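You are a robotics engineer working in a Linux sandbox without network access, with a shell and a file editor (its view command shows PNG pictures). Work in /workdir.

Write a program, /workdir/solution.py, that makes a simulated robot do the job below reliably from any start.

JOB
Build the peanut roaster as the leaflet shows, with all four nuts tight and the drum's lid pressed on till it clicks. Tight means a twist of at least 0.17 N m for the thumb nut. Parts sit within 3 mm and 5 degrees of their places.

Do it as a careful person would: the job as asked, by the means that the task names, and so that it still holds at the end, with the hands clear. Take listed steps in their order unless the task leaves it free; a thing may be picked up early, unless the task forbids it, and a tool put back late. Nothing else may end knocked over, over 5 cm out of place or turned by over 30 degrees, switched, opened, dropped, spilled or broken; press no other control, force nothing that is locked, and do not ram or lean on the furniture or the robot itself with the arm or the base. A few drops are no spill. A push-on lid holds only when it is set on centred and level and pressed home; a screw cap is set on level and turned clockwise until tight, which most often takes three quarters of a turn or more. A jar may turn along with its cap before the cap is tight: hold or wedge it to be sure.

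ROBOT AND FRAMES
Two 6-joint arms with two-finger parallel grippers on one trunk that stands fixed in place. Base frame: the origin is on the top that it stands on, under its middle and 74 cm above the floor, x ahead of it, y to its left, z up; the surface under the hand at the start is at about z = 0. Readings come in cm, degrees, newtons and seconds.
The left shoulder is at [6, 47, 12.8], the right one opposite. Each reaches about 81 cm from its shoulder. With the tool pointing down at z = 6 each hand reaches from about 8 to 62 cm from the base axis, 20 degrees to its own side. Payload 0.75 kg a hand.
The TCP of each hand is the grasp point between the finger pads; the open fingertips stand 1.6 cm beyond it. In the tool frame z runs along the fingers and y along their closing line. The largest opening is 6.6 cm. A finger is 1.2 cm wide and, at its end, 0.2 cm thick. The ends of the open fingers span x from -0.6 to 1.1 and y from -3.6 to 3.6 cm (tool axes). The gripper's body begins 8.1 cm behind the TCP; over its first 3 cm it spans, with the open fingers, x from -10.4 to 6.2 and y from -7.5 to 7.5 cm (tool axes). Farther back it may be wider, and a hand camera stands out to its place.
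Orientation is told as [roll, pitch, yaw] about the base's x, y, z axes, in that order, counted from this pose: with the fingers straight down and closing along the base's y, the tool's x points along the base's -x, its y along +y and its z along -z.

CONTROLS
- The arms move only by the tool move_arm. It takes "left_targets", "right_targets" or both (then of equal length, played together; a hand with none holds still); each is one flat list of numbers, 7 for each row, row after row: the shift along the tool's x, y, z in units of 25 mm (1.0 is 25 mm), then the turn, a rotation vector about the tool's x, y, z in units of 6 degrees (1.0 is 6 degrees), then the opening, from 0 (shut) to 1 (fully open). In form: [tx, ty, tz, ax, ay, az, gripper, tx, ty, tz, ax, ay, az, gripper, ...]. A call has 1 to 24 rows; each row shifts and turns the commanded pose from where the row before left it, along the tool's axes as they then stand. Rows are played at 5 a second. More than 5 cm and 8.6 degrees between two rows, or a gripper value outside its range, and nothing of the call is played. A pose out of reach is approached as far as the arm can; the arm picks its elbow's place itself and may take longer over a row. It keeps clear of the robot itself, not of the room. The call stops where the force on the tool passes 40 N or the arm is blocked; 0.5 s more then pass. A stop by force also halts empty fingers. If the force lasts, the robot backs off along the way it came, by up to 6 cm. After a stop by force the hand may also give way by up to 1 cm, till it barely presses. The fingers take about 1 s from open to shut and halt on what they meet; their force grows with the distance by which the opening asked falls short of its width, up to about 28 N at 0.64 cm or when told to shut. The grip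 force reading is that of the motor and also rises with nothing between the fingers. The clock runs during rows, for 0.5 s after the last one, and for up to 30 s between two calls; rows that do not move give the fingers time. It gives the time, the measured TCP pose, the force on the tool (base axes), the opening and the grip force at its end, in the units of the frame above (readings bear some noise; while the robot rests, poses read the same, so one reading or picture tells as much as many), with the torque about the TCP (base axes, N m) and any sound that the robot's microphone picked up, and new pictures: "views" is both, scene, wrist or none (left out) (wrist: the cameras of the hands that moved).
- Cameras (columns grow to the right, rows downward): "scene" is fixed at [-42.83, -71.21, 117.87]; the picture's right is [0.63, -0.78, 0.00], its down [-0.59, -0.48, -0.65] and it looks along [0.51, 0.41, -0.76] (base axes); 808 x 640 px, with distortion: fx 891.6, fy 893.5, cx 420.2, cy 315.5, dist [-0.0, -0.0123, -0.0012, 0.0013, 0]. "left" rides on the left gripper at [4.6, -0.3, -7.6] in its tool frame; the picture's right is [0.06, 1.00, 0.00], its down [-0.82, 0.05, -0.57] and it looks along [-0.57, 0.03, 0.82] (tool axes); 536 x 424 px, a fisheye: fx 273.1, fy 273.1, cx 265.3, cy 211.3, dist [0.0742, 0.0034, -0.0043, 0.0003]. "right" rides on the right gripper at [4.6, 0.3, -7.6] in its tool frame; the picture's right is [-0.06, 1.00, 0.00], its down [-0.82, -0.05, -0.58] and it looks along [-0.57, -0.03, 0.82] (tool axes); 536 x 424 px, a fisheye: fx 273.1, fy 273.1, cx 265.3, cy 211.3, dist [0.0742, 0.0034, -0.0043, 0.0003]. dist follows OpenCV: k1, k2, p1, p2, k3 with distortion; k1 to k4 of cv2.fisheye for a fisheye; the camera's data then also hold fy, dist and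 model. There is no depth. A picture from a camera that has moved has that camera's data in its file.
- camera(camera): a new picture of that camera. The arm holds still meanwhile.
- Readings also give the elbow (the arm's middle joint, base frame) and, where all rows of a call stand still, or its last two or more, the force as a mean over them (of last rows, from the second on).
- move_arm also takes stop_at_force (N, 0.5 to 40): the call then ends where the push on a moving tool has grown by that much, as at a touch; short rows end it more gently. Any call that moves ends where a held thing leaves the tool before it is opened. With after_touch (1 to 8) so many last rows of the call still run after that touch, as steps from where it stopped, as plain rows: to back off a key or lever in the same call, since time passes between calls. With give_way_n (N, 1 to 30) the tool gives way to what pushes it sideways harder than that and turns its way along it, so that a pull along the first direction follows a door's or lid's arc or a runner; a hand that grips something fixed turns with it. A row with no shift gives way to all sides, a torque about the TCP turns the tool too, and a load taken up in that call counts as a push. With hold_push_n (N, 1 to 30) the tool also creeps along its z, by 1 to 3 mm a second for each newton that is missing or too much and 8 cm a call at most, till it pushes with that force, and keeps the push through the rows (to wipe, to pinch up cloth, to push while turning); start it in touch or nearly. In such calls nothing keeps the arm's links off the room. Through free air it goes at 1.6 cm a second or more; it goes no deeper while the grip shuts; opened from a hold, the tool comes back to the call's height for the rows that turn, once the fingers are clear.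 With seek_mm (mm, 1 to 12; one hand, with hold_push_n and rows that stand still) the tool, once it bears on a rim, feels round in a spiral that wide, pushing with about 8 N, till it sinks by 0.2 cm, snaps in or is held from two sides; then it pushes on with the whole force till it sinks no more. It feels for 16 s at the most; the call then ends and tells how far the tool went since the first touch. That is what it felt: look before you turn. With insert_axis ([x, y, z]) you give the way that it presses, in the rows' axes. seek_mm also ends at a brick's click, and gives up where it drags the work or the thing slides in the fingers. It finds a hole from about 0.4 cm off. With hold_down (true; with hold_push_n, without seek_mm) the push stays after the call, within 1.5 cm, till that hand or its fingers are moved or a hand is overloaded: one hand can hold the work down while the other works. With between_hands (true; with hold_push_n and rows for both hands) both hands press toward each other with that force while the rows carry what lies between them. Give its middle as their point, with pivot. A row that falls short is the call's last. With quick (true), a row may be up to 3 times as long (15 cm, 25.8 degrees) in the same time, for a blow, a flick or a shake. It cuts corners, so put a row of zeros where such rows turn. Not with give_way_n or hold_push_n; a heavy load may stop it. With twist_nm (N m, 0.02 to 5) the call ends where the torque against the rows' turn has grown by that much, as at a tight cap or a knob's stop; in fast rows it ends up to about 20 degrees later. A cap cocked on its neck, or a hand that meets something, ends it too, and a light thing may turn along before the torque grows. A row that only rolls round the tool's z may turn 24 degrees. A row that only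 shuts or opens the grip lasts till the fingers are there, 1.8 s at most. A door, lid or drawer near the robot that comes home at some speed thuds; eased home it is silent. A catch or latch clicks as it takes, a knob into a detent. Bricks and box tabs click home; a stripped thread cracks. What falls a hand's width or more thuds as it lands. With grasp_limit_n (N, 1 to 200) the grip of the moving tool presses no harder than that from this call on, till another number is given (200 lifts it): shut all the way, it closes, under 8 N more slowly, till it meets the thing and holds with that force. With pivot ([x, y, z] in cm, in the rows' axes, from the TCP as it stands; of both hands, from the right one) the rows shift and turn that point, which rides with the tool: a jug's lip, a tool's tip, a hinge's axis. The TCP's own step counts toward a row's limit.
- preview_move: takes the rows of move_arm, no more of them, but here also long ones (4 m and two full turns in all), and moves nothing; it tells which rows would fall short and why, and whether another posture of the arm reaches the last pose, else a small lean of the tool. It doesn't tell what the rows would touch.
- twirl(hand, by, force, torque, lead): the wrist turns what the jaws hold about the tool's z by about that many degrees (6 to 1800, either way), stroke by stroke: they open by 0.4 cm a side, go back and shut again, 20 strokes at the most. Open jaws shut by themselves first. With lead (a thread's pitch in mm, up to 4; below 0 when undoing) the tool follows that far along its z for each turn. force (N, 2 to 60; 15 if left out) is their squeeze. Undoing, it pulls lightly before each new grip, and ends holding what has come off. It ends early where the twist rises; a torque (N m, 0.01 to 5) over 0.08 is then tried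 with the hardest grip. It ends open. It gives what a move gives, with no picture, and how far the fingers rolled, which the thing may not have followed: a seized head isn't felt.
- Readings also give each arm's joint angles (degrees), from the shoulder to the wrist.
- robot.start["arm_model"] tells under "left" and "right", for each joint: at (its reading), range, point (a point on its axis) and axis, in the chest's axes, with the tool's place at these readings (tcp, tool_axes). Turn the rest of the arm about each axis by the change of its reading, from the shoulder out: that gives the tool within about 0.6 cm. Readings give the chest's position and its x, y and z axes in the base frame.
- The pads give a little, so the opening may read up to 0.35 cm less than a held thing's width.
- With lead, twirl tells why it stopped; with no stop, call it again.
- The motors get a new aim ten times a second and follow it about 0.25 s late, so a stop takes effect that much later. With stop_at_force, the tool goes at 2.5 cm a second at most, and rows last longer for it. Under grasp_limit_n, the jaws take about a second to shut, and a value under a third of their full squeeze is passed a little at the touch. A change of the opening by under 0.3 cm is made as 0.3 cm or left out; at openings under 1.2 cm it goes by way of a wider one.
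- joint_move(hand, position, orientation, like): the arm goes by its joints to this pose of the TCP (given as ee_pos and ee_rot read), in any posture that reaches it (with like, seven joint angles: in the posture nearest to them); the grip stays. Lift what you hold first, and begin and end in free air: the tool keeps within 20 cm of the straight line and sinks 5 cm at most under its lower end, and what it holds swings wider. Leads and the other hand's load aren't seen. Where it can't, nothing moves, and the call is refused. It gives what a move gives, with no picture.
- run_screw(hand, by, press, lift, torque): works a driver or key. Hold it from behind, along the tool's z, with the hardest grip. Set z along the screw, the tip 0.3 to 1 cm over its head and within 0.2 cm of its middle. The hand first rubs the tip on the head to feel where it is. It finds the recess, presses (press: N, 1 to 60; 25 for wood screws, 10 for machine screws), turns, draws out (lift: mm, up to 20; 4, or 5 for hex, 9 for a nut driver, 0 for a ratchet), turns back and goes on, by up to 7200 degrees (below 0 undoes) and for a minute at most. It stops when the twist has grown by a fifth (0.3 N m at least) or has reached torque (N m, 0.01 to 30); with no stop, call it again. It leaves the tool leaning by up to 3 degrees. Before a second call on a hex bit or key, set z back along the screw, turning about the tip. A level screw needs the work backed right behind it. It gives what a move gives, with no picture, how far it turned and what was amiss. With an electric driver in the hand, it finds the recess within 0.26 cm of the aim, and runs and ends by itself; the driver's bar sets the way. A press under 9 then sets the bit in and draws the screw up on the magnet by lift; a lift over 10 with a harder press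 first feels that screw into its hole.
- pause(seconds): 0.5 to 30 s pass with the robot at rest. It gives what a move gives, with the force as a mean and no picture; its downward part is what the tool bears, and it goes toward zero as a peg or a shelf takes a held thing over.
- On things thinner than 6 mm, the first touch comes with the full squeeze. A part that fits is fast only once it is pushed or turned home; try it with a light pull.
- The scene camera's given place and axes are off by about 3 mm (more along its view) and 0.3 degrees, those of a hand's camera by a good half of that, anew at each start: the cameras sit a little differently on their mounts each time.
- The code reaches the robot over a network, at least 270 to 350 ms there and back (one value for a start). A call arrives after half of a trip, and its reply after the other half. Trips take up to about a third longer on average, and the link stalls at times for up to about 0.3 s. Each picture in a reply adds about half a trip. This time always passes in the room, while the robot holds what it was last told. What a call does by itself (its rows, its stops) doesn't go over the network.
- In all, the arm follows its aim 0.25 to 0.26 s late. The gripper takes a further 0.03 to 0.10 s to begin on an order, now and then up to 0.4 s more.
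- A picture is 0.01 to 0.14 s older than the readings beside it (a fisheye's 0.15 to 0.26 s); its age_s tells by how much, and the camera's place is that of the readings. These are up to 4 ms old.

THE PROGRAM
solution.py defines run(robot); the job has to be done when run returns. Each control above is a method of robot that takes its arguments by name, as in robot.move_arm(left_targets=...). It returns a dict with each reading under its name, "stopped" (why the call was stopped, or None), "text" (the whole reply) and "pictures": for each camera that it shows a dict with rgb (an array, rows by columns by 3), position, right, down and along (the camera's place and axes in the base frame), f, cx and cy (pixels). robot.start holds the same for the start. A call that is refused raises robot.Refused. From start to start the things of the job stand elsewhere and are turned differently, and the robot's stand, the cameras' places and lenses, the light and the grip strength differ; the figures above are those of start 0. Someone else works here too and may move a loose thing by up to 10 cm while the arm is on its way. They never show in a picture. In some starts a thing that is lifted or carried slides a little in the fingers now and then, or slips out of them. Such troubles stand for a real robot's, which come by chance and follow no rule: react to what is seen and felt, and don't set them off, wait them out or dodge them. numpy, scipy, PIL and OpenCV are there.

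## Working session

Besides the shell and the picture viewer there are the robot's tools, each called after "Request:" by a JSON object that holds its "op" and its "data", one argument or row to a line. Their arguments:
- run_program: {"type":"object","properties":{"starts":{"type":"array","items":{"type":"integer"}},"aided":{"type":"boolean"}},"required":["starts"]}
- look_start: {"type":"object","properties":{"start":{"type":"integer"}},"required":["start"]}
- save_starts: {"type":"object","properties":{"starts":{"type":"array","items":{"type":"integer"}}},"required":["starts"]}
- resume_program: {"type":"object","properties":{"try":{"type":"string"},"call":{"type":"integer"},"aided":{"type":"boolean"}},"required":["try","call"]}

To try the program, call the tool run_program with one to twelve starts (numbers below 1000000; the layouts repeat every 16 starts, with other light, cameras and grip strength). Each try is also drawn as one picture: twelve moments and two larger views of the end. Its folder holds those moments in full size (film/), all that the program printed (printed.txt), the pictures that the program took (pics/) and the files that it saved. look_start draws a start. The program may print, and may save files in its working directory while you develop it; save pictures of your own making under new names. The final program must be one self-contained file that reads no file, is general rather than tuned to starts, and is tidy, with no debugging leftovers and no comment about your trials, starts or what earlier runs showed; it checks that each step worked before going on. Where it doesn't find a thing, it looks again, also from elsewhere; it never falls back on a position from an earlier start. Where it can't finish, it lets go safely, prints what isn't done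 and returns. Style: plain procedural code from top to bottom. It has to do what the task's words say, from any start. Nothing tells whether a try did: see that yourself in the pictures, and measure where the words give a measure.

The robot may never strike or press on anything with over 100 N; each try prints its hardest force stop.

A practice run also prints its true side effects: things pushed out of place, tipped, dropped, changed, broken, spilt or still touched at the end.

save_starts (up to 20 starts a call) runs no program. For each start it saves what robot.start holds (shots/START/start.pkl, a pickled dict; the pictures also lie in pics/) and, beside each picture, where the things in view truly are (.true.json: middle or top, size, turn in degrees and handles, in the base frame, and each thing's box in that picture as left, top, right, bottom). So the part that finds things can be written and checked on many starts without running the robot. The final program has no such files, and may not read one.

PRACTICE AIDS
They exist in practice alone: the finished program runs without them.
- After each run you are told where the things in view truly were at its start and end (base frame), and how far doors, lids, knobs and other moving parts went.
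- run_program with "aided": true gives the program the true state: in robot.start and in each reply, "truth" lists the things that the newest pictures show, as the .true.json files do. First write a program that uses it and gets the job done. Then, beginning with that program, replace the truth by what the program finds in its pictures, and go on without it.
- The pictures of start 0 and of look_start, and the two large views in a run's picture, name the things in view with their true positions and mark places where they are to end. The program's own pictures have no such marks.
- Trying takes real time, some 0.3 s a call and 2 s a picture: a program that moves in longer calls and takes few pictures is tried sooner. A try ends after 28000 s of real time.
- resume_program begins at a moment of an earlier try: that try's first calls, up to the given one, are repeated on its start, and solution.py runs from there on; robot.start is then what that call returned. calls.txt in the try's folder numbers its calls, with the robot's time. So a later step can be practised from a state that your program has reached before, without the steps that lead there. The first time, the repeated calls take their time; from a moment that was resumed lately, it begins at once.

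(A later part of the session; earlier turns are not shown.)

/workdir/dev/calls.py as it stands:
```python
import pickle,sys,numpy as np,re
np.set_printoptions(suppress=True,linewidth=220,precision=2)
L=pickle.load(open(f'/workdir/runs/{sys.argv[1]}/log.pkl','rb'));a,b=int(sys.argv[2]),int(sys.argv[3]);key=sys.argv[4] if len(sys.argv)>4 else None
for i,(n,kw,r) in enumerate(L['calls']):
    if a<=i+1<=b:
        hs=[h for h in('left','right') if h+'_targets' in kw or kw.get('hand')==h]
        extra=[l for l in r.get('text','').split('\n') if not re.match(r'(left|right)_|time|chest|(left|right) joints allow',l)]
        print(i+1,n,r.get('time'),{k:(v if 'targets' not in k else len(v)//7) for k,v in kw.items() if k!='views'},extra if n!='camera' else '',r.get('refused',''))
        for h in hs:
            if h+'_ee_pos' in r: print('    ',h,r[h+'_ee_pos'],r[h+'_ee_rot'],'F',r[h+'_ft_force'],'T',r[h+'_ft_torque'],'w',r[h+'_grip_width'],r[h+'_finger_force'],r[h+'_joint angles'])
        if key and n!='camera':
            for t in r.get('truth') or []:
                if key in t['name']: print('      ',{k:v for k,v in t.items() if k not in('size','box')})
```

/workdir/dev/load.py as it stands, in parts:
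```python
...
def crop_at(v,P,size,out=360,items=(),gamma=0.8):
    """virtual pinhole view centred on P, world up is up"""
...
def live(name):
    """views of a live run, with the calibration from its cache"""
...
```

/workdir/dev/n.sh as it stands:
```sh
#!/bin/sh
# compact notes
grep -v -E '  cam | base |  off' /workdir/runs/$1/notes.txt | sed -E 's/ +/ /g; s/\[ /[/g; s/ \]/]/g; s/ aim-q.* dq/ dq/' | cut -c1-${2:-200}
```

Request:
{"op": "run_program", "data": {
  "starts": [0,1,2,4],
  "aided": true
}}

```text
start 0: the program ran to its end; ended at 253 s after 124 calls; force stops 0; side effects: none; picture: runs/016_start0/film.png
truly, at the start (base frame, cm): roaster base middle [31.5, -2.0, 4.1], turned -90.0 degrees; ash pan middle [32.7, 45.4, 1.7], turned 82.0 degrees; grate bar middle [35.3, -18.5, 1.0], turned -14.0 degrees; grate bar middle [26.4, -44.2, 2.0], turned 29.0 degrees; grate bar middle [23.8, -18.3, 1.0], turned -152.0 degrees; grate bar middle [20.4, -35.0, 1.0], turned -90.0 degrees; long side panel middle [42.0, -22.4, 3.6], turned 0.0 degrees; short end panel middle [43.0, -30.0, 3.6], turned 0.0 degrees; red bridge middle [28.5, -55.0, 3.0], turned 62.0 degrees; brass bearing middle [30.6, 13.9, 2.4], turned -4.0 degrees; long side panel middle [42.0, -26.2, 3.6], turned 0.0 degrees; short end panel middle [43.0, -33.8, 3.6], turned 0.0 degrees; red bridge middle [43.2, -40.5, 4.0], turned 106.0 degrees; brass bearing middle [35.2, 17.0, 2.4], turned -90.0 degrees; roasting drum middle [46.5, 26.9, 7.6], turned -90.0 degrees; thumb nut middle [25.9, 16.9, 1.8], turned 33.0 degrees
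truly, at the end (base frame, cm): roaster base middle [31.6, -1.9, 4.1], turned -90.0 degrees; ash pan middle [32.7, 45.4, 1.7], turned 82.0 degrees; grate bar middle [35.3, -18.5, 1.0], turned -14.0 degrees; grate bar middle [26.4, -44.2, 2.0], turned 29.0 degrees; grate bar middle [23.8, -18.3, 1.0], turned -152.0 degrees; grate bar middle [20.4, -35.0, 1.0], turned -90.0 degrees; long side panel middle [42.0, -22.4, 3.6], turned 0.0 degrees; short end panel middle [43.0, -30.0, 3.6], turned 0.0 degrees; red bridge middle [31.6, -10.6, 9.2], turned 90.0 degrees; brass bearing middle [30.6, 13.9, 2.4], turned -4.0 degrees; long side panel middle [42.0, -26.2, 3.6], turned 0.0 degrees; short end panel middle [43.0, -33.8, 3.6], turned 0.0 degrees; red bridge middle [31.5, 6.9, 9.2], turned -89.0 degrees; brass bearing middle [35.2, 17.0, 2.4], turned -90.0 degrees; roasting drum middle [46.5, 26.9, 7.6], turned -90.0 degrees; thumb nut middle [37.4, 6.9, 7.8], turned 28.0 degrees
a92f91ab59 bas0.00 lea0.84 rac0.65 cra0.74 lon0.76 lon0.75 sho0.76 sho0.74 dru0.72 pan0.93 bri0.95 bri0.93 lid0.82 bea0.87 bea0.85 nut0.89 nut0.86 nut0.85 nut0.82 bar0.83 bar0.98 bar0.94 bar0.91
real 403 cpu 10

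start 1: the program ran to its end; ended at 294 s after 149 calls; force stops 0; side effects: none; picture: runs/016_start1/film.png
truly, at the start (base frame, cm): roaster base middle [30.6, 2.9, 4.1], turned -89.0 degrees; ash pan middle [36.0, 47.9, 1.9], turned -93.0 degrees; grate bar middle [23.7, -39.4, 2.0], turned -20.0 degrees; grate bar middle [27.4, -14.4, 1.7], turned 61.0 degrees; grate bar middle [15.3, -14.7, 1.0], turned -50.0 degrees; grate bar middle [19.9, -30.8, 1.2], turned -41.0 degrees; long side panel middle [42.0, -17.5, 3.6], turned 0.0 degrees; short end panel middle [43.0, -25.1, 3.6], turned 0.0 degrees; red bridge middle [33.7, -48.8, 3.0], turned 66.0 degrees; brass bearing middle [15.8, 25.4, 1.4], turned 145.0 degrees; long side panel middle [42.0, -21.3, 3.6], turned 0.0 degrees; short end panel middle [43.0, -28.9, 3.6], turned 0.0 degrees; red bridge middle [46.0, -34.3, 4.0], turned -96.0 degrees; brass bearing middle [35.2, 22.0, 2.4], turned -90.0 degrees; roasting drum middle [46.5, 31.9, 7.6], turned -90.0 degrees; thumb nut middle [19.4, 45.2, 0.8], turned -115.0 degrees
truly, at the end (base frame, cm): roaster base middle [30.4, 2.7, 4.1], turned -87.0 degrees; ash pan middle [36.0, 47.9, 1.9], turned -93.0 degrees; grate bar middle [23.7, -39.4, 2.0], turned -20.0 degrees; grate bar middle [27.4, -14.4, 1.7], turned 61.0 degrees; grate bar middle [15.3, -14.7, 1.0], turned -50.0 degrees; grate bar middle [19.9, -30.8, 1.2], turned -41.0 degrees; long side panel middle [42.0, -17.5, 3.6], turned 0.0 degrees; short end panel middle [43.0, -25.1, 3.6], turned 0.0 degrees; red bridge middle [30.9, -6.0, 9.2], turned 93.0 degrees; brass bearing middle [15.8, 25.4, 1.4], turned 145.0 degrees; long side panel middle [42.0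, -21.3, 3.6], turned 0.0 degrees; short end panel middle [43.0, -28.9, 3.6], turned 0.0 degrees; red bridge middle [30.0, 11.5, 9.2], turned 94.0 degrees; brass bearing middle [35.2, 22.0, 2.4], turned -90.0 degrees; roasting drum middle [46.5, 31.9, 7.6], turned -90.0 degrees; thumb nut middle [19.4, 45.2, 0.8], turned -115.0 degrees
de8c1e3441 bas0.00 lea0.77 rac0.64 cra0.70 lon0.72 lon0.57 sho0.67 sho0.68 dru0.55 pan0.83 bri0.83 bri0.87 lid0.79 bea0.76 bea0.69 nut0.79 nut0.76 nut0.73 nut0.72 bar0.95 bar0.92 bar0.89 bar0.91
real 441 cpu 12

start 2: the program ran to its end; ended at 1204 s after 635 calls; force stops 0; side effects: none; picture: runs/016_start2/film.png
truly, at the start (base frame, cm): roaster base middle [30.8, 3.0, 4.1], turned -89.0 degrees; ash pan middle [35.6, 36.9, 2.0], turned 96.0 degrees; grate bar middle [44.2, -39.0, 2.0], turned 166.0 degrees; grate bar middle [33.4, -37.5, 2.0], turned 97.0 degrees; grate bar middle [22.2, -11.1, 1.0], turned -164.0 degrees; grate bar middle [16.8, -23.9, 1.0], turned -47.0 degrees; long side panel middle [42.0, -17.3, 3.6], turned 0.0 degrees; short end panel middle [43.0, -25.0, 3.6], turned 0.0 degrees; red bridge middle [26.3, -30.5, 4.0], turned -17.0 degrees; brass bearing middle [42.8, 11.3, 1.4], turned 33.0 degrees; long side panel middle [42.0, -21.2, 3.6], turned 0.0 degrees; short end panel middle [43.0, -28.8, 3.6], turned 0.0 degrees; red bridge middle [51.6, -47.2, 0.9], turned 88.0 degrees; brass bearing middle [35.2, 22.0, 2.4], turned -90.0 degrees; roasting drum middle [46.5, 31.9, 7.6], turned -90.0 degrees; thumb nut middle [32.1, 17.9, 1.8], turned 63.0 degrees
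truly, at the end (base frame, cm): roaster base middle [30.9, 3.0, 4.1], turned -89.0 degrees; ash pan middle [35.6, 36.9, 2.0], turned 96.0 degrees; grate bar middle [44.2, -39.0, 2.0], turned 166.0 degrees; grate bar middle [33.4, -37.5, 2.0], turned 97.0 degrees; grate bar middle [22.2, -11.1, 1.0], turned -164.0 degrees; grate bar middle [16.8, -23.9, 1.0], turned -47.0 degrees; long side panel middle [42.0, -17.3, 3.6], turned 0.0 degrees; short end panel middle [43.0, -25.0, 3.6], turned 0.0 degrees; red bridge middle [30.8, 11.8, 9.2], turned -89.0 degrees; brass bearing middle [30.9, 11.8, 11.4], turned 91.0 degrees; long side panel middle [42.0, -21.2, 3.6], turned 0.0 degrees; short end panel middle [43.0, -28.8, 3.6], turned 0.0 degrees; red bridge middle [31.0, -5.8, 9.2], turned 91.0 degrees; brass bearing middle [31.0, -5.8, 11.4], turned -89.0 degrees; roasting drum middle [31.0, -0.2, 11.1], turned -89.0 degrees; thumb nut middle [32.1, 17.9, 1.8], turned 63.0 degrees
e8d63d6c41 bas0.00 lea0.80 rac0.66 cra0.66 lon0.73 lon0.73 sho0.68 sho0.72 dru0.72 pan0.90 bri0.92 bri0.95 lid0.89 bea0.86 bea0.75 nut0.83 nut0.88 nut0.82 nut0.88 bar0.99 bar0.99 bar0.93 bar0.93
Traceback (most recent call last):
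  File "solution.py", line 2256, in run
    real_run(Logged(robot))
    ~~~~~~~~^^^^^^^^^^^^^^^
  File "solution.py", line 2220, in run
    part = mount(kind, seat)
  File "solution.py", line 2156, in mount
    raise Trouble("no %s could be fitted" % kind)
<run_path>.Trouble: no lid could be fitted

real 1280 cpu 62

start 4: the program ran to its end; ended at 161 s after 87 calls; force stops 0; side effects: none; picture: runs/016_start4/film.png
truly, at the start (base frame, cm): roaster base middle [32.2, 0.3, 4.1], turned -87.0 degrees; ash pan middle [35.2, 38.8, 2.0], turned -90.0 degrees; grate bar middle [26.5, -40.2, 2.0], turned 35.0 degrees; grate bar middle [19.0, -23.6, 1.6], turned -137.0 degrees; grate bar middle [47.9, -47.2, 1.0], turned 164.0 degrees; grate bar middle [18.2, -13.5, 1.0], turned 6.0 degrees; long side panel middle [42.0, -17.4, 3.6], turned 0.0 degrees; short end panel middle [43.0, -25.0, 3.6], turned 0.0 degrees; red bridge middle [39.7, -33.7, 4.0], turned -85.0 degrees; brass bearing middle [18.9, 37.4, 1.4], turned 88.0 degrees; long side panel middle [42.0, -21.2, 3.6], turned 0.0 degrees; short end panel middle [43.0, -28.8, 3.6], turned 0.0 degrees; red bridge middle [48.5, -38.1, 4.0], turned -94.0 degrees; brass bearing middle [35.2, 22.0, 2.4], turned -90.0 degrees; roasting drum middle [46.5, 31.9, 7.6], turned -90.0 degrees; thumb nut middle [34.1, 50.5, 0.8], turned -9.0 degrees
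truly, at the end (base frame, cm): roaster base middle [32.2, 0.3, 4.1], turned -87.0 degrees; ash pan middle [35.2, 38.8, 2.0], turned -90.0 degrees; grate bar middle [26.5, -40.2, 2.0], turned 35.0 degrees; grate bar middle [19.0, -23.6, 1.6], turned -137.0 degrees; grate bar middle [47.9, -47.2, 1.0], turned 164.0 degrees; grate bar middle [18.2, -13.5, 1.0], turned 6.0 degrees; long side panel middle [42.0, -17.4, 3.6], turned 0.0 degrees; short end panel middle [43.0, -25.0, 3.6], turned 0.0 degrees; red bridge middle [31.8, 9.1, 9.2], turned -87.0 degrees; brass bearing middle [18.9, 37.4, 1.4], turned 88.0 degrees; long side panel middle [42.0, -21.2, 3.6], turned 0.0 degrees; short end panel middle [43.0, -28.8, 3.6], turned 0.0 degrees; red bridge middle [32.8, -8.5, 9.2], turned -87.0 degrees; brass bearing middle [11.8, -5.9, 1.4], turned 169.0 degrees; roasting drum middle [46.5, 31.9, 7.6], turned -90.0 degrees; thumb nut middle [34.1, 50.5, 0.8], turned -9.0 degrees
93927d0bf3 bas0.00 lea0.78 rac0.69 cra0.67 lon0.70 lon0.69 sho0.71 sho0.80 dru0.73 pan0.91 bri0.89 bri0.93 lid0.80 bea0.82 bea0.80 nut0.80 nut0.84 nut0.90 nut0.81 bar1.01 bar0.99 bar0.89 bar0.98
Traceback (most recent call last):
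  File "solution.py", line 2256, in run
    real_run(Logged(robot))
    ~~~~~~~~^^^^^^^^^^^^^^^
  File "solution.py", line 2220, in run
    part = mount(kind, seat)
  File "solution.py", line 2156, in mount
    raise Trouble("no %s could be fitted" % kind)
<run_path>.Trouble: no bearing could be fitted

real 229 cpu 34
```

```bash
cd /workdir && dev/n.sh 016_start0 190 | sed -n '/PICK nut/,$p' | grep -v '^ \['
```

```text
[47 82s] PICK nut left [25.28 16.72 0.95] 0.60 final
[49 86s] look nut merit 0.88 0.51 moved [-0. -0.04 -0. 0.61 1.59 0.23]
[52 90s] look nut merit 0.83 0.45 moved [-0.01 0.04 0.02 -0.59 0.23 -0.01]
[52 90s] reach nut [-0.04 0.03 -0.04 -0.62 -0.14 -0.15] [0.9, -0.3, 2.5]
[53 92s] shut nut 2.25 28.30
[58 104s] q [-52.63 31.74 64.78 0.33 81.12 -22.46]
[60 104s] held nut 0.58 410 grip change [0.07 0.01 -0.12 -0.13 3.81 -0.]
[61 108s] q [-53.16 29.59 69.12 1.87 75.77 -23.5]
[63 108s] held nut 0.58 408 grip change [-0.02 -0.02 0. -0.16 -0.15 0.01]
[64 113s] near [-0.05 -0.15 1.14 -0.07 0.02 -0.35] [0.07 -0.18 0.51 -0.7 -0.46 0.03]
[65 115s] slide None 0.15 -> [-0.01 0.04 -0. 0.67 0.86 -0.21] F [-1.0, 2.0, 0.8] dq [0.17 1.18 0.19 0.07 -0.26 0.01] ([7.6, 9.1], 0, 26.0)
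[66 116s] home [0.01 0.03 -0.01 0.05 0.09 -0.05] [0.9, -0.9, 6.5] ([7.6, 9.1], 0, 27.0)
[70 120s] RESULT nut 0.59 0.91 391 [0.01 0.06 -0.08 1.43 -0.59 -0.03]
[75 129s] look nut merit 0.92 0.61 moved [0.01 -0.05 0.05 -0.27 0.04 -0.]
[75 129s] reach nut [-0.12 0.08 -0.01 -0.19 -0.08 -0.27] [-0.2, -0.3, 2.5]
[76 131s] CHECKPOINT ('tighten', 'left', array([[-1. , -0. , -0. , 36.66],
[78 136s] s0 [-0.04 -0.07 0.37] lead [0.14 -0.46 0.28 -0.56 0.12 0.6] Tz 0.05 w 2.19 6.80 [(7.6, -65.0)] [([31.5, -2.0], -90.0)]
[79 139s] s1 [-0. -0.03 0.4] lead [0.15 -0.43 0.17 -0.55 0.1 0.7] Tz 0.01 w 2.19 8.40 [(7.5, -155.0)] [([31.5, -2.0], -90.0)]
[80 143s] s2 [-0. -0.08 0.48] lead [0.18 -0.55 0.22 -0.55 0.17 0.74] Tz 0.04 w 2.19 8.30 [(7.5, 115.0)] [([31.5, -2.0], -90.0)]
[81 146s] s3 [-0. -0.08 0.5] lead [0.18 -0.56 0.2 -0.55 0.2 0.64] Tz 0.03 w 2.19 8.20 [(7.5, 25.0)] [([31.5, -2.0], -90.0)]
[82 150s] s4 [-0. -0.08 0.45] lead [0.17 -0.61 0.39 -0.53 -0.04 0.53] Tz 0.07 w 2.19 7.80 [(7.5, -65.0)] [([31.5, -2.0], -90.0)]
[83 154s] s5 [0.04 -0.05 0.46] lead [0.22 -0.68 0.46 -0.6 -0.26 0.69] Tz 0.02 w 2.19 8.20 [(7.4, -155.0)] [([31.5, -2.0], -90.0)]
[84 157s] s6 [0.01 -0.07 0.46] lead [0.21 -0.6 0.33 -0.63 -0.01 0.49] Tz 0.03 w 2.19 7.70 [(7.4, 115.0)] [([31.5, -2.0], -90.0)]
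[85 161s] s7 [-0.04 -0.11 0.6] lead [0.2 -0.72 0.28 -0.64 0.26 0.48] Tz 0.04 w 2.19 8.00 [(7.4, 24.0)] [([31.5, -2.0], -90.0)]
[86 165s] s8 [-0. -0.04 0.64] lead [0.18 -0.72 0.18 -0.62 0.16 0.75] Tz 0.06 w 2.19 8.30 [(7.4, -66.0)] [([31.5, -2.0], -90.0)]
[87 168s] s9 [-0. -0.03 0.62] lead [0.17 -0.69 0.18 -0.61 0.14 0.54] Tz 0.03 w 2.19 7.70 [(7.3, -156.0)] [([31.5, -2.0], -90.0)]
[88 172s] s10 [-0.01 -0.05 0.59] lead [0.17 -0.73 0.3 -0.61 0.06 0.45] Tz 0.01 w 2.19 8.60 [(7.3, 114.0)] [([31.5, -2.0], -90.0)]
[89 176s] s11 [0.03 -0.01 0.62] lead [0.17 -0.77 0.31 -0.58 -0.12 0.44] Tz 0.03 w 2.19 7.90 [(7.3, 25.0)] [([31.5, -2.0], -90.0)]
[90 180s] s12 [-0.05 -0.09 0.64] lead [0.18 -0.72 0.2 -0.64 0.34 0.46] Tz 0.04 w 2.19 7.90 [(7.3, -66.0)] [([31.5, -2.0], -90.0)]
[91 184s] s13 [0.03 -0.01 0.64] lead [0.17 -0.78 0.29 -0.58 -0.08 0.44] Tz 0.04 w 2.19 8.20 [(7.2, -156.0)] [([31.5, -2.0], -90.0)]
[92 187s] s14 [-0.05 -0.08 0.65] lead [0.17 -0.7 0.16 -0.65 0.37 0.65] Tz 0.01 w 2.19 8.70 [(7.2, 114.0)] [([31.5, -2.0], -90.0)]
[93 191s] s15 [-0.06 -0.12 0.68] lead [0.19 -0.73 0.13 -0.65 0.51 0.37] Tz -0.01 w 2.19 7.90 [(7.2, 24.0)] [([31.5, -2.0], -90.0)]
[94 195s] s16 [0.01 -0.04 0.65] lead [0.15 -0.7 0.13 -0.51 0.21 0.5] Tz 0.04 w 2.19 7.70 [(7.2, -66.0)] [([31.5, -2.0], -90.0)]
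[95 199s] s17 [0.02 -0.03 0.65] lead [0.18 -0.75 0.23 -0.59 0.05 0.35] Tz 0.02 w 2.19 8.00 [(7.1, -156.0)] [([31.5, -2.0], -90.0)]
[96 202s] s18 [0.01 -0.04 0.66] lead [0.18 -0.79 0.27 -0.6 0.05 0.65] Tz -0.01 w 2.19 7.70 [(7.1, 114.0)] [([31.5, -2.0], -90.0)]
[97 206s] s19 [0.03 -0.02 0.66] lead [0.18 -0.73 0.16 -0.6 0.09 0.45] Tz 0.01 w 2.19 8.10 [(7.1, 24.0)] [([31.5, -2.0], -90.0)]
[98 210s] s20 [0.04 -0.01 0.64] lead [0.19 -0.69 0.13 -0.6 0.08 0.56] Tz 0.04 w 2.19 7.40 [(7.1, -66.0)] [([31.5, -2.0], -90.0)]
[99 213s] s21 [0.04 -0.01 0.65] lead [0.19 -0.69 0.12 -0.6 0.1 0.56] Tz 0.02 w 2.19 8.20 [(7.0, -156.0)] [([31.5, -2.0], -90.0)]
[100 217s] s22 [0.02 -0.03 0.66] lead [0.19 -0.61 -0.04 -0.63 0.38 0.57] Tz 0.04 w 2.19 7.60 [(7.0, 114.0)] [([31.5, -2.0], -90.0)]
[101 221s] s23 [0.02 -0.03 0.53] lead [0.19 -0.7 0.37 -0.61 -0.14 1.26] Tz 0.20 w 2.19 8.40 [(7.0, 26.0)] [([31.5, -2.0], -90.0)]
[102 221s] STOPPED move_arm stopped in row 10 (left hand): the held thing left the tool; the commanded pose is now the measured one
[102 225s] s24 [0.18 0.27 0.65] lead [0. 0. 0. 0. 0. 0.] Tz 0.01 w 2.13 4.10 [(7.0, 18.0)] [([31.7, -2.1], -91.0)]
[103 226s] CHECKPOINT ('run down', 'left', array([[-1. , -0. , -0. , 36.66],
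[105 230s] t0 [0.31 -0.08 0.49] lead [0.27 0.08 0.18 0.23 0.47 0.22] Tz 0.04 w 2.16 27.70 [(7.0, 57.0)] [([31.6, -1.9], -90.0)]
[106 231s] t1 [0.32 -0.06 0.49] lead [0.28 0.04 0.26 0.19 0.31 0.04] Tz 0.02 w 2.16 28.20 [(7.0, 54.0)] [([31.6, -1.9], -90.0)]
[107 232s] t2 [0.33 -0.05 0.49] lead [0.26 0.06 0.22 0.24 0.31 0.21] Tz 0.01 w 2.16 27.90 [(7.0, 51.0)] [([31.6, -1.9], -90.0)]
[108 233s] t3 [0.35 -0.03 0.5] lead [0.29 0.11 0.12 0.18 0.35 0.45] Tz 0.01 w 2.16 27.70 [(7.0, 49.0)] [([31.6, -1.9], -90.0)]
[109 234s] t4 [0.36 -0.03 0.51] lead [0.32 0.12 0.07 0.13 0.38 -0.] Tz 0.03 w 2.16 27.70 [(7.0, 45.0)] [([31.6, -1.9], -90.0)]
[110 236s] t5 [0.36 -0.01 0.51] lead [0.33 0.16 0.01 0.07 0.41 0.32] Tz 0.00 w 2.16 28.10 [(7.0, 43.0)] [([31.6, -1.9], -90.0)]
[111 236s] t6 [0.37 -0. 0.51] lead [0.32 0.19 -0.03 0.12 0.42 0.39] Tz 0.06 w 2.16 27.80 [(7.0, 40.0)] [([31.6, -1.9], -90.0)]
[112 238s] t7 [0.38 0.02 0.51] lead [0.3 0.15 0.02 0.14 0.29 0.37] Tz 0.09 w 2.16 28.00 [(7.0, 37.0)] [([31.6, -1.9], -90.0)]
[113 239s] t8 [0.39 0.02 0.49] lead [0.3 0.17 0.04 0.18 0.25 0.66] Tz 0.08 w 2.16 28.20 [(7.0, 35.0)] [([31.6, -1.9], -90.0)]
[114 240s] t9 [0.4 0.04 0.49] lead [0.33 0.16 0.05 0.09 0.17 0.61] Tz 0.06 w 2.13 28.20 [(7.0, 32.0)] [([31.6, -1.9], -90.0)]
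[115 241s] t10 [0.4 0.05 0.5] lead [0.32 0.18 -0. 0.13 0.2 0.89] Tz 0.10 w 2.13 28.30 [(7.0, 30.0)] [([31.6, -1.9], -90.0)]
[116 242s] t11 [0.42 0.06 0.49] lead [0.29 0.13 0.08 0.21 0.02 0.64] Tz 0.10 w 2.13 28.00 [(7.0, 28.0)] [([31.6, -1.9], -90.0)]
[120 245s] NUT HEIGHT 7.02
[121 248s] CHECKPOINT ('done', 'nut')
```

```bash
cd /workdir && dev/n.sh 016_start1 170 | sed -n '/PICK nut/,$p' | grep -v '^ \[' | grep -v -E '\] s([2-9]|1[0-9]) '; python dev/calls.py 016_start0 101 104 | cut -c1-250
```

```text
[56 92s] PICK nut left [18.51 19.04 -0.05] 0.36 final
[58 97s] look nut merit 0.76 0.47 moved [0.07 0.04 -0.03 0.08 0.79 0.06]
[61 101s] look nut merit -0.10 0.03 moved [0.32 -0.01 0.02 0.01 0.16 0.01]
[62 104s] TROUBLE the nut was not where it had been seen
[70 115s] FOUND nut 0.84 [14.21 11.34 -0.02] tilt 3.51
[70 115s] PICK nut left [27.94 32.13 1.06] 0.34 final
[72 121s] look nut merit 0.81 0.44 moved [0.05 -0.01 -0.03 0.1 1.1 0.08]
[75 125s] look nut merit 0.80 0.42 moved [-0.01 0.05 0.01 0.15 0.57 0.06]
[75 125s] reach nut [-0.08 -0.07 -0.08 -0.17 -0.44 0.19] [0.4, 0.1, 1.8]
[76 127s] shut nut 2.31 24.20
[80 136s] q [-48.82 22.42 79.52 -0.67 76.8 -23.17]
[82 136s] held nut 0.54 405 grip change [0.12 -0.04 -0.1 -0.05 1.7 -0.01]
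[83 140s] near [0.06 -0.05 1.43 -0.22 -0.3 0.23] [-0.16 0.56 0.52 0.15 -0.33 -0.08]
[84 142s] slide None 0.15 -> [-0.04 0.09 0.45 0.59 0.42 0.14] F [-1.1, -0.6, 2.4] dq [0.03 0.96 0.41 -0.04 -0.29 0.13] 
[85 144s] slide [0. 0.25 0.] 0.15 -> [-0.11 0.11 0.41 0.9 0.15 -0.35] F [1.1, -2.5, -0.8] dq [-0.25 -0.03 0.13 0.42 -0.03 0.13] 
[86 146s] slide [0. -0.25 0.] 0.15 -> [-0.08 -0.03 0.34 0.32 0.33 0.22] F [-2.2, 3.2, 2.4] dq [0.16 0.02 0.09 -0.52 -0.45 -0.28] 
[87 147s] slide [0.1 -0.25 0.] 0.11 -> [0.17 -0.13 0.2 -0.35 -0.1 -0.01] F [-2.5, 2.9, 1.7] dq [0.21 -0.05 0.38 -0.11 -1.13 0.46] 
[88 148s] home [0.28 -0.18 0.02 -0.85 -0.63 0.05] [4.0, -3.9, 9.9] 
[92 151s] RESULT nut 0.53 0.91 382 [0.01 0. -0.06 1.39 -0.06 -0.04]
[97 161s] look nut merit 0.84 0.52 moved [0.01 0.06 0.11 -0.08 -0.81 0.03]
[97 161s] reach nut [-0.1 -0.17 -0.12 0.13 0.85 0.07] [0.3, -0.7, 2.4]
[98 163s] CHECKPOINT ('tighten', 'left', array([[-1. , -0.02, 0.01, 36.11],
[100 167s] s0 [0.04 -0.02 0.27] lead [-0.03 0.53 -0.26 0.02 0.07 0.42] Tz 0.04 w 2.34 9.80 [] [([30.6, 2.9], -89.0)]
[101 171s] s1 [0.03 -0.04 0.3] lead [-0.02 0.53 -0.33 0. 0.23 0.23] Tz 0.02 w 2.34 9.40 [] [([30.7, 2.9], -89.0)]
[120 241s] s20 [0.01 -0.01 0.46] lead [-0.07 0.33 -0.32 0.03 0.22 0.07] Tz -0.02 w 2.20 4.80 [] [([30.6, 2.9], -89.0)]
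[121 245s] s21 [0. -0.02 0.46] lead [-0.07 0.3 -0.28 0.03 0.21 0.37] Tz 0.02 w 2.20 4.60 [] [([30.6, 2.9], -89.0)]
[122 248s] s22 [0.02 -0.01 0.47] lead [-0.11 0.35 -0.37 0.14 0.27 0.3] Tz 0.00 w 2.20 5.00 [] [([30.6, 2.9], -89.0)]
[123 252s] s23 [0.01 -0.02 0.46] lead [-0.11 0.32 -0.31 0.14 0.23 0.1] Tz 0.03 w 2.20 5.00 [] [([30.6, 2.9], -89.0)]
[124 256s] s24 [0.14 0.05 0.52] lead [-0.02 0.35 -0.47 0.08 0.07 0.51] Tz 0.11 w 2.27 8.80 [] [([30.7, 2.9], -89.0)]
[125 260s] s25 [0.16 0.06 0.51] lead [-0.02 0.33 -0.43 0.1 -0.05 0.81] Tz 0.10 w 2.24 7.30 [] [([30.7, 2.9], -89.0)]
[126 264s] s26 [0.23 0.17 0.63] lead [-0.07 0.33 -0.67 0.17 -0.08 2.03] Tz 0.33 w 2.20 7.80 [] [([30.8, 2.9], -89.0)]
[127 264s] STOPPED move_arm stopped in row 10 (left hand): the held thing left the tool; the commanded pose is now the measured one
[127 268s] s27 [0.57 0.21 0.63] lead [0. 0. 0. 0. 0. 0.] Tz -0.01 w 1.89 0.50 [] [([30.9, 2.8], -90.0)]
[128 269s] CHECKPOINT ('run down', 'left', array([[-1. , -0.02, 0.01, 36.11],
[129 269s] STOPPED move_arm stopped in row 6 (left hand): the arm was blocked (hand on something outside); the commanded pose is now the measured one
[130 272s] t0 [0.84 -0.29 0.58] lead [-0.03 -0.05 0.11 0.02 -0.16 3.27] Tz 0.02 w 2.20 23.90 [] [([30.4, 2.7], -87.0)]
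[131 274s] t1 [0.89 -0.28 0.58] lead [0.04 -0.04 0.1 -0.04 -0.24 3.56] Tz 0.05 w 2.17 23.90 [] [([30.4, 2.7], -87.0)]
[132 275s] t2 [0.96 -0.27 0.56] lead [0.05 0.02 0.05 0.1 -0.32 3.42] Tz 0.03 w 2.13 24.00 [] [([30.4, 2.7], -87.0)]
[133 276s] t3 [0.97 -0.25 0.56] lead [0.08 0.01 0.06 0.03 -0.42 3.57] Tz 0.07 w 2.13 24.20 [] [([30.4, 2.7], -87.0)]
[134 277s] t4 [1. -0.24 0.55] lead [0.08 0.07 -0.02 0.06 -0.39 3.77] Tz 0.12 w 2.13 24.10 [] [([30.4, 2.7], -87.0)]
[135 278s] t5 [1.03 -0.29 0.57] lead [0.17 -0.05 0.13 -0.01 -0.51 4.08] Tz 0.15 w 2.13 23.90 [] [([30.4, 2.7], -87.0)]
[136 279s] t6 [1.07 -0.29 0.57] lead [0.15 -0.01 0.07 0.13 -0.5 4.12] Tz 0.13 w 2.13 23.90 [] [([30.4, 2.7], -87.0)]
[137 280s] t7 [1.07 -0.27 0.57] lead [0.14 -0.05 0.13 0.15 -0.64 4.] Tz 0.16 w 2.13 24.10 [] [([30.4, 2.7], -87.0)]
[138 281s] t8 [1.06 -0.24 0.58] lead [0.12 -0.01 0.04 0.1 -0.58 4.7] Tz 0.19 w 2.13 24.20 [] [([30.4, 2.7], -87.0)]
[139 282s] t9 [1.02 -0.21 0.58] lead [0.09 -0.03 0.07 0.03 -0.61 4.19] Tz 0.19 w 2.13 23.50 [] [([30.4, 2.7], -87.0)]
[140 283s] t10 [1. -0.19 0.58] lead [0.03 -0.03 0.09 0.08 -0.63 4.52] Tz 0.17 w 2.13 24.60 [] [([30.4, 2.7], -87.0)]
[141 284s] t11 [1. -0.18 0.59] lead [0.01 -0.06 0.1 0.12 -0.67 4.39] Tz 0.17 w 2.13 24.40 [] [([30.4, 2.7], -87.0)]
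[145 287s] NUT HEIGHT 6.99
[146 290s] CHECKPOINT ('done', 'nut')
101 move_arm 220.6 {'left_targets': 10} [] 
     left [37.03, 6.2, 8.61] [-0.3, -1.2, -43.3] F [-2.2, -0.3, -0.1] T [-0.07, -0.04, 0.2] w 2.19 8.4 [52.7, 33.3, 0.0, 68.3, 0.1, 77.2, 9.3]
102 move_arm 224.8 {'left_targets': 10} ['stopped in row 10 (left hand): the held thing left the tool; the commanded pose is now the measured one'] 
     left [36.87, 6.5, 8.48] [-0.1, -0.3, -42.4] F [1.0, -2.5, 3.1] T [0.1, 0.08, 0.01] w 2.13 4.1 [52.7, 33.3, 0.0, 68.5, 0.1, 77.9, 10.2]
103 pause 226.2 {'seconds': 0.5} [] 
104 move_arm 228.9 {'left_targets': 6} [] 
     left [36.77, 6.11, 8.65] [-1.0, 0.4, 45.8] F [3.8, -4.7, -0.7] T [-0.2, -0.01, -0.22] w 2.16 28.0 [52.9, 33.3, 0.0, 68.2, 0.3, 77.5, 98.6]
```

```bash
cd /workdir && dev/n.sh 016_start2 170 | sed -n '/PICK bearing/,$p' | grep -v '^ \[' | sed 's/ dq .*\]//' | head -90
```

```text
[48 81s] PICK bearing left [34.91 21.83 0.93] 4.65 final
[50 85s] look bearing merit 0.90 0.55 moved [0.04 0.02 0. 0.74 -0.06 -0.3]
[53 90s] look bearing merit 0.95 0.59 moved [-0.05 -0.05 0.02 -0.61 0.43 0.14]
[53 90s] reach bearing [0.14 0.2 -0.1 0.22 0.29 0.6] [-1.3, -0.8, 4.4]
[54 92s] shut bearing 2.17 22.40
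[59 106s] q [-77.24 44.28 41.92 34.97 85.68 105.92]
[61 106s] held bearing 0.59 1258 grip change [0.05 -0.01 -0.01 0.28 -0.39 0.01]
[62 111s] near [0.25 0.13 2.7 0.13 -0.46 0.06] [-0.08 -1.97 0.93 0. -0.39 -0.25]
[63 114s] slide None 1.80 -> [0.23 0.2 2.17 0.89 -0.4 0.36] F [-2.0, 8.0, 0.0], 0, -89.0)
[64 116s] slide [0. 0.25 0.] 1.80 -> [-0.06 0.54 1.83 2.21 0.3 -0.1] F [0.8, -1.8, 0.5], 2, -89.0)
[65 118s] home [-0.02 0.15 0.5 0.21 -0.32 -0.19] [1.3, -9.8, -0.9] ([10.5, 13.3], 0, -89.0)
[66 119s] home [-0.06 0.03 -0.03 -0.2 -0.42 -0.25] [-1.6, 4.4, 3.8] ([10.0, 12.8], 1, -90.0)
[70 123s] RESULT bearing 0.65 0.97 934 [0. 0.04 -0.01 -0.34 -0.9 -0.25]
[71 125s] CHECKPOINT ('done', 'bearing')
[71 125s] PICK bearing left [42.47 11.19 -0.02] 1.50 final
[74 132s] look bearing merit 0.84 0.56 moved [0.06 0.01 -0.11 0.67 0.3 0.18]
[77 136s] look bearing merit 0.89 0.58 moved [-0.14 -0.02 -0.09 0.57 -0.51 0.11]
[77 136s] reach bearing [0.15 -0.02 -0.48 -0.6 -0.68 -0.21] [1.7, -1.7, 1.7]
[80 139s] look bearing merit 0.88 0.57 moved [-0. 0.03 0.02 0.02 0.02 -0.49]
[80 139s] reach bearing [0.05 0.03 -0.22 0.15 -0.07 -0.49] [0.7, -1.8, 0.9]
[83 143s] look bearing merit 0.90 0.59 moved [0.01 -0.03 -0.01 0.19 -0.06 0.07]
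[83 143s] reach bearing [0.1 0.12 -0.21 -0.45 -0.2 0.16] [2.0, -1.3, 5.4]
[84 145s] shut bearing 2.16 22.20
[88 155s] q [-51.28 21.88 74.64 -6.37 91.65 -47.75]
[90 155s] held bearing 0.59 1054 grip change [0.03 -0.01 -0.13 -0.09 -1.04 0.1]
[91 159s] near [0.01 0.11 3.01 0.42 0.07 0.1] [0.06 0.54 0.39 0. -0.01 0.32]
[92 160s] slide None 1.80 -> [0.09 -0.04 1.89 -1.07 -1.08 -0.05] F [-1.2, 3.5, -1.2], 2, 91.0)
[93 162s] slide None 1.24 -> [0.02 0.04 1.54 -1.07 -1.28 -0.02] F [0.9, 0.2, 0.8], 2, 91.0)
[94 164s] home [-0.06 0. -0.03 -0.21 -0.16 0.18] [4.8, -5.6, -0.4] ([10.0, 12.9], 0, 91.0)
[98 166s] RESULT bearing 0.61 0.97 850 [-0.06 -0.04 0.01 -0.15 0.94 -0.23]
[99 169s] CHECKPOINT ('done', 'bearing')
[99 169s] PICK drum left [46.21 34.85 7.88] 1.16 final
[101 172s] look drum merit 0.88 0.63 moved [0.03 0.03 -0.11 0.24 -0.33 0.03]
[104 176s] look drum merit 0.83 0.61 moved [-0.01 0.02 0.03 -0.41 0.16 0.12]
[104 176s] reach drum [0.09 -0.21 -0.11 0.58 -0.29 0.1] [0.2, -0.7, 2.2]
[105 179s] shut drum 3.98 22.10
[110 194s] q [-66.1 28.42 55.16 14.55 91.18 -62.5]
[112 194s] held drum 0.59 3777 grip change [-0.07 0.03 0.02 -0.37 -1.08 0.14]
[113 197s] near [0.05 0.03 2.19 0.18 0.06 0.09] [0.19 -2.36 1.1 -0.11 -0.81 -0.15]
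[114 201s] slide None 1.15 -> [0.01 0.05 1.02 -0.28 0.94 0.07] F [0.7, -0.4, -1.5], 1, -89.0)
[115 202s] home [0.04 0.05 0.15 0.37 -0.47 0.03] [3.1, -9.2, 1.3] ([4.9, 17.5], 1, -89.0)
[116 204s] home [0.06 0.03 0.1 0.57 -0.56 0.04] [1.6, -4.0, 1.2] ([4.8, 17.4], 1, -89.0)
[120 207s] RESULT drum 0.58 0.78 3370 [0.01 -0.02 0.15 -0.38 -0.1 -0.25]
[121 210s] CHECKPOINT ('done', 'drum')
[121 210s] PICK lid left [19.06 18.11 0.6] 0.82 final
[124 217s] look lid merit 0.92 0.64 moved [0.02 0.03 -0. 0.33 0.91 0.55]
[127 221s] look lid merit 0.79 0.53 moved [0. -0.01 0.02 0. 0.06 0.02]
[127 221s] reach lid [-0.06 0.02 -0.1 -0.14 -0.18 0.4] [-0.2, -0.4, 1.7]
[128 223s] shut lid 1.42 22.70
[131 231s] q [-63.16 15.64 73.96 5.98 69.09 -0.04]
[133 231s] held lid 0.59 870 grip change [0.06 -0.02 0.02 -0.05 -0.11 0.]
[134 234s] near [-0.01 -0.04 1.64 -0.44 -0.05 -0.09] [0.14 0.29 0.77 -0.16 -0.56 0.15]
[135 236s] slide None 0.30 -> [0.03 -0.07 0.19 1.1 0.35 -0.08] F [0.1, 1.9, -0.5] 
[136 238s] CHECKPOINT ('lid', 'left', array([[0.96, -0.26, 0.02, 30.66],
[137 239s] press 0 [0.1 -0.07 0.13 -0.16 -0.38 0.09] [4.1, -7.1, 0.5] []
[138 240s] press 0.50 [0.05 -0.13 0.11 -0.59 -0.28 0.07] [3.4, -6.0, 3.7] []
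[139 242s] press 1 [0.16 -0.26 0.07 -1.56 -0.57 0.14] [0.5, 0.7, 10.7] []
[140 244s] press 1.50 [0.22 -0.33 0.08 -2.07 -0.58 0.26] [1.1, 0.6, 15.5] []
[141 245s] press 2 [0.41 -0.42 0.02 -2.58 -0.68 0.32] [1.4, 1.0, 18.8] []
[142 246s] press 2.50 [0.37 -0.43 -0.05 -3.07 -0.6 0.73] [-0.4, 4.3, 22.4] []
[143 247s] press 3 [0.36 -0.47 -0.05 -3.57 -0.7 0.69] [-1.2, 3.2, 26.5] []
[148 252s] RESULT lid 0.19 0.13 821 [0.04 -0.02 -0.06 0.67 1.16 -0.04]
[148 252s] TROUBLE the lid does not sit right
[203 358s] TROUBLE the lid is nowhere to be seen
[257 463s] TROUBLE the lid is nowhere to be seen
[311 568s] TROUBLE the lid is nowhere to be seen
[365 674s] TROUBLE the lid is nowhere to be seen
[419 780s] TROUBLE the lid is nowhere to be seen
[473 886s] TROUBLE the lid is nowhere to be seen
[527 992s] TROUBLE the lid is nowhere to be seen
[581 1098s] TROUBLE the lid is nowhere to be seen
[635 1203s] TROUBLE the lid is nowhere to be seen
```

```bash
cd /workdir && python dev/calls.py 016_start2 135 146 drum | cut -c1-260 | grep -v "^       {" | grep -v '^     ' | cut -c1-220; cat > /tmp/v.py <<'E'
exec(open('/workdir/dev/load.py').read())
L,V=live('016_start2')
print([n for n in V if 120<n<160])
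P=np.array([30.66,2.9,16.5])
ims=[crop_at(V[n],P,16,380) for n in (132,133,147,148)]
ims+=[crop_at(V[n],P-[0,0,6],34,380) for n in [n for n in V if 148<n][:4]]
cv2.imwrite('/workdir/viz/a.png',np.vstack([np.hstack(ims[:4]),np.hstack(ims[4:])])[:,:,::-1])
E
python /tmp/v.py
```

```text
135 move_arm 236.3 {'left_targets': 6} [] 
136 pause 237.6 {'seconds': 0.5} [] 
137 move_arm 239.2 {'left_targets': 4} [] 
138 move_arm 240.4 {'left_targets': 2} [] 
139 move_arm 242.4 {'left_targets': 6} [] 
140 move_arm 243.6 {'left_targets': 2} [] 
141 move_arm 244.8 {'left_targets': 2} [] 
142 move_arm 246.0 {'left_targets': 2} ['heard: snap'] 
143 move_arm 247.2 {'left_targets': 2} [] 
144 move_arm 248.6 {'left_targets': 3} [] 
145 move_arm 249.8 {'left_targets': 1} [] 
146 move_arm 251.9 {'left_targets': 6} [] 
[124, 127, 132, 133, 147, 148, 150, 152, 155, 156, 158]
```

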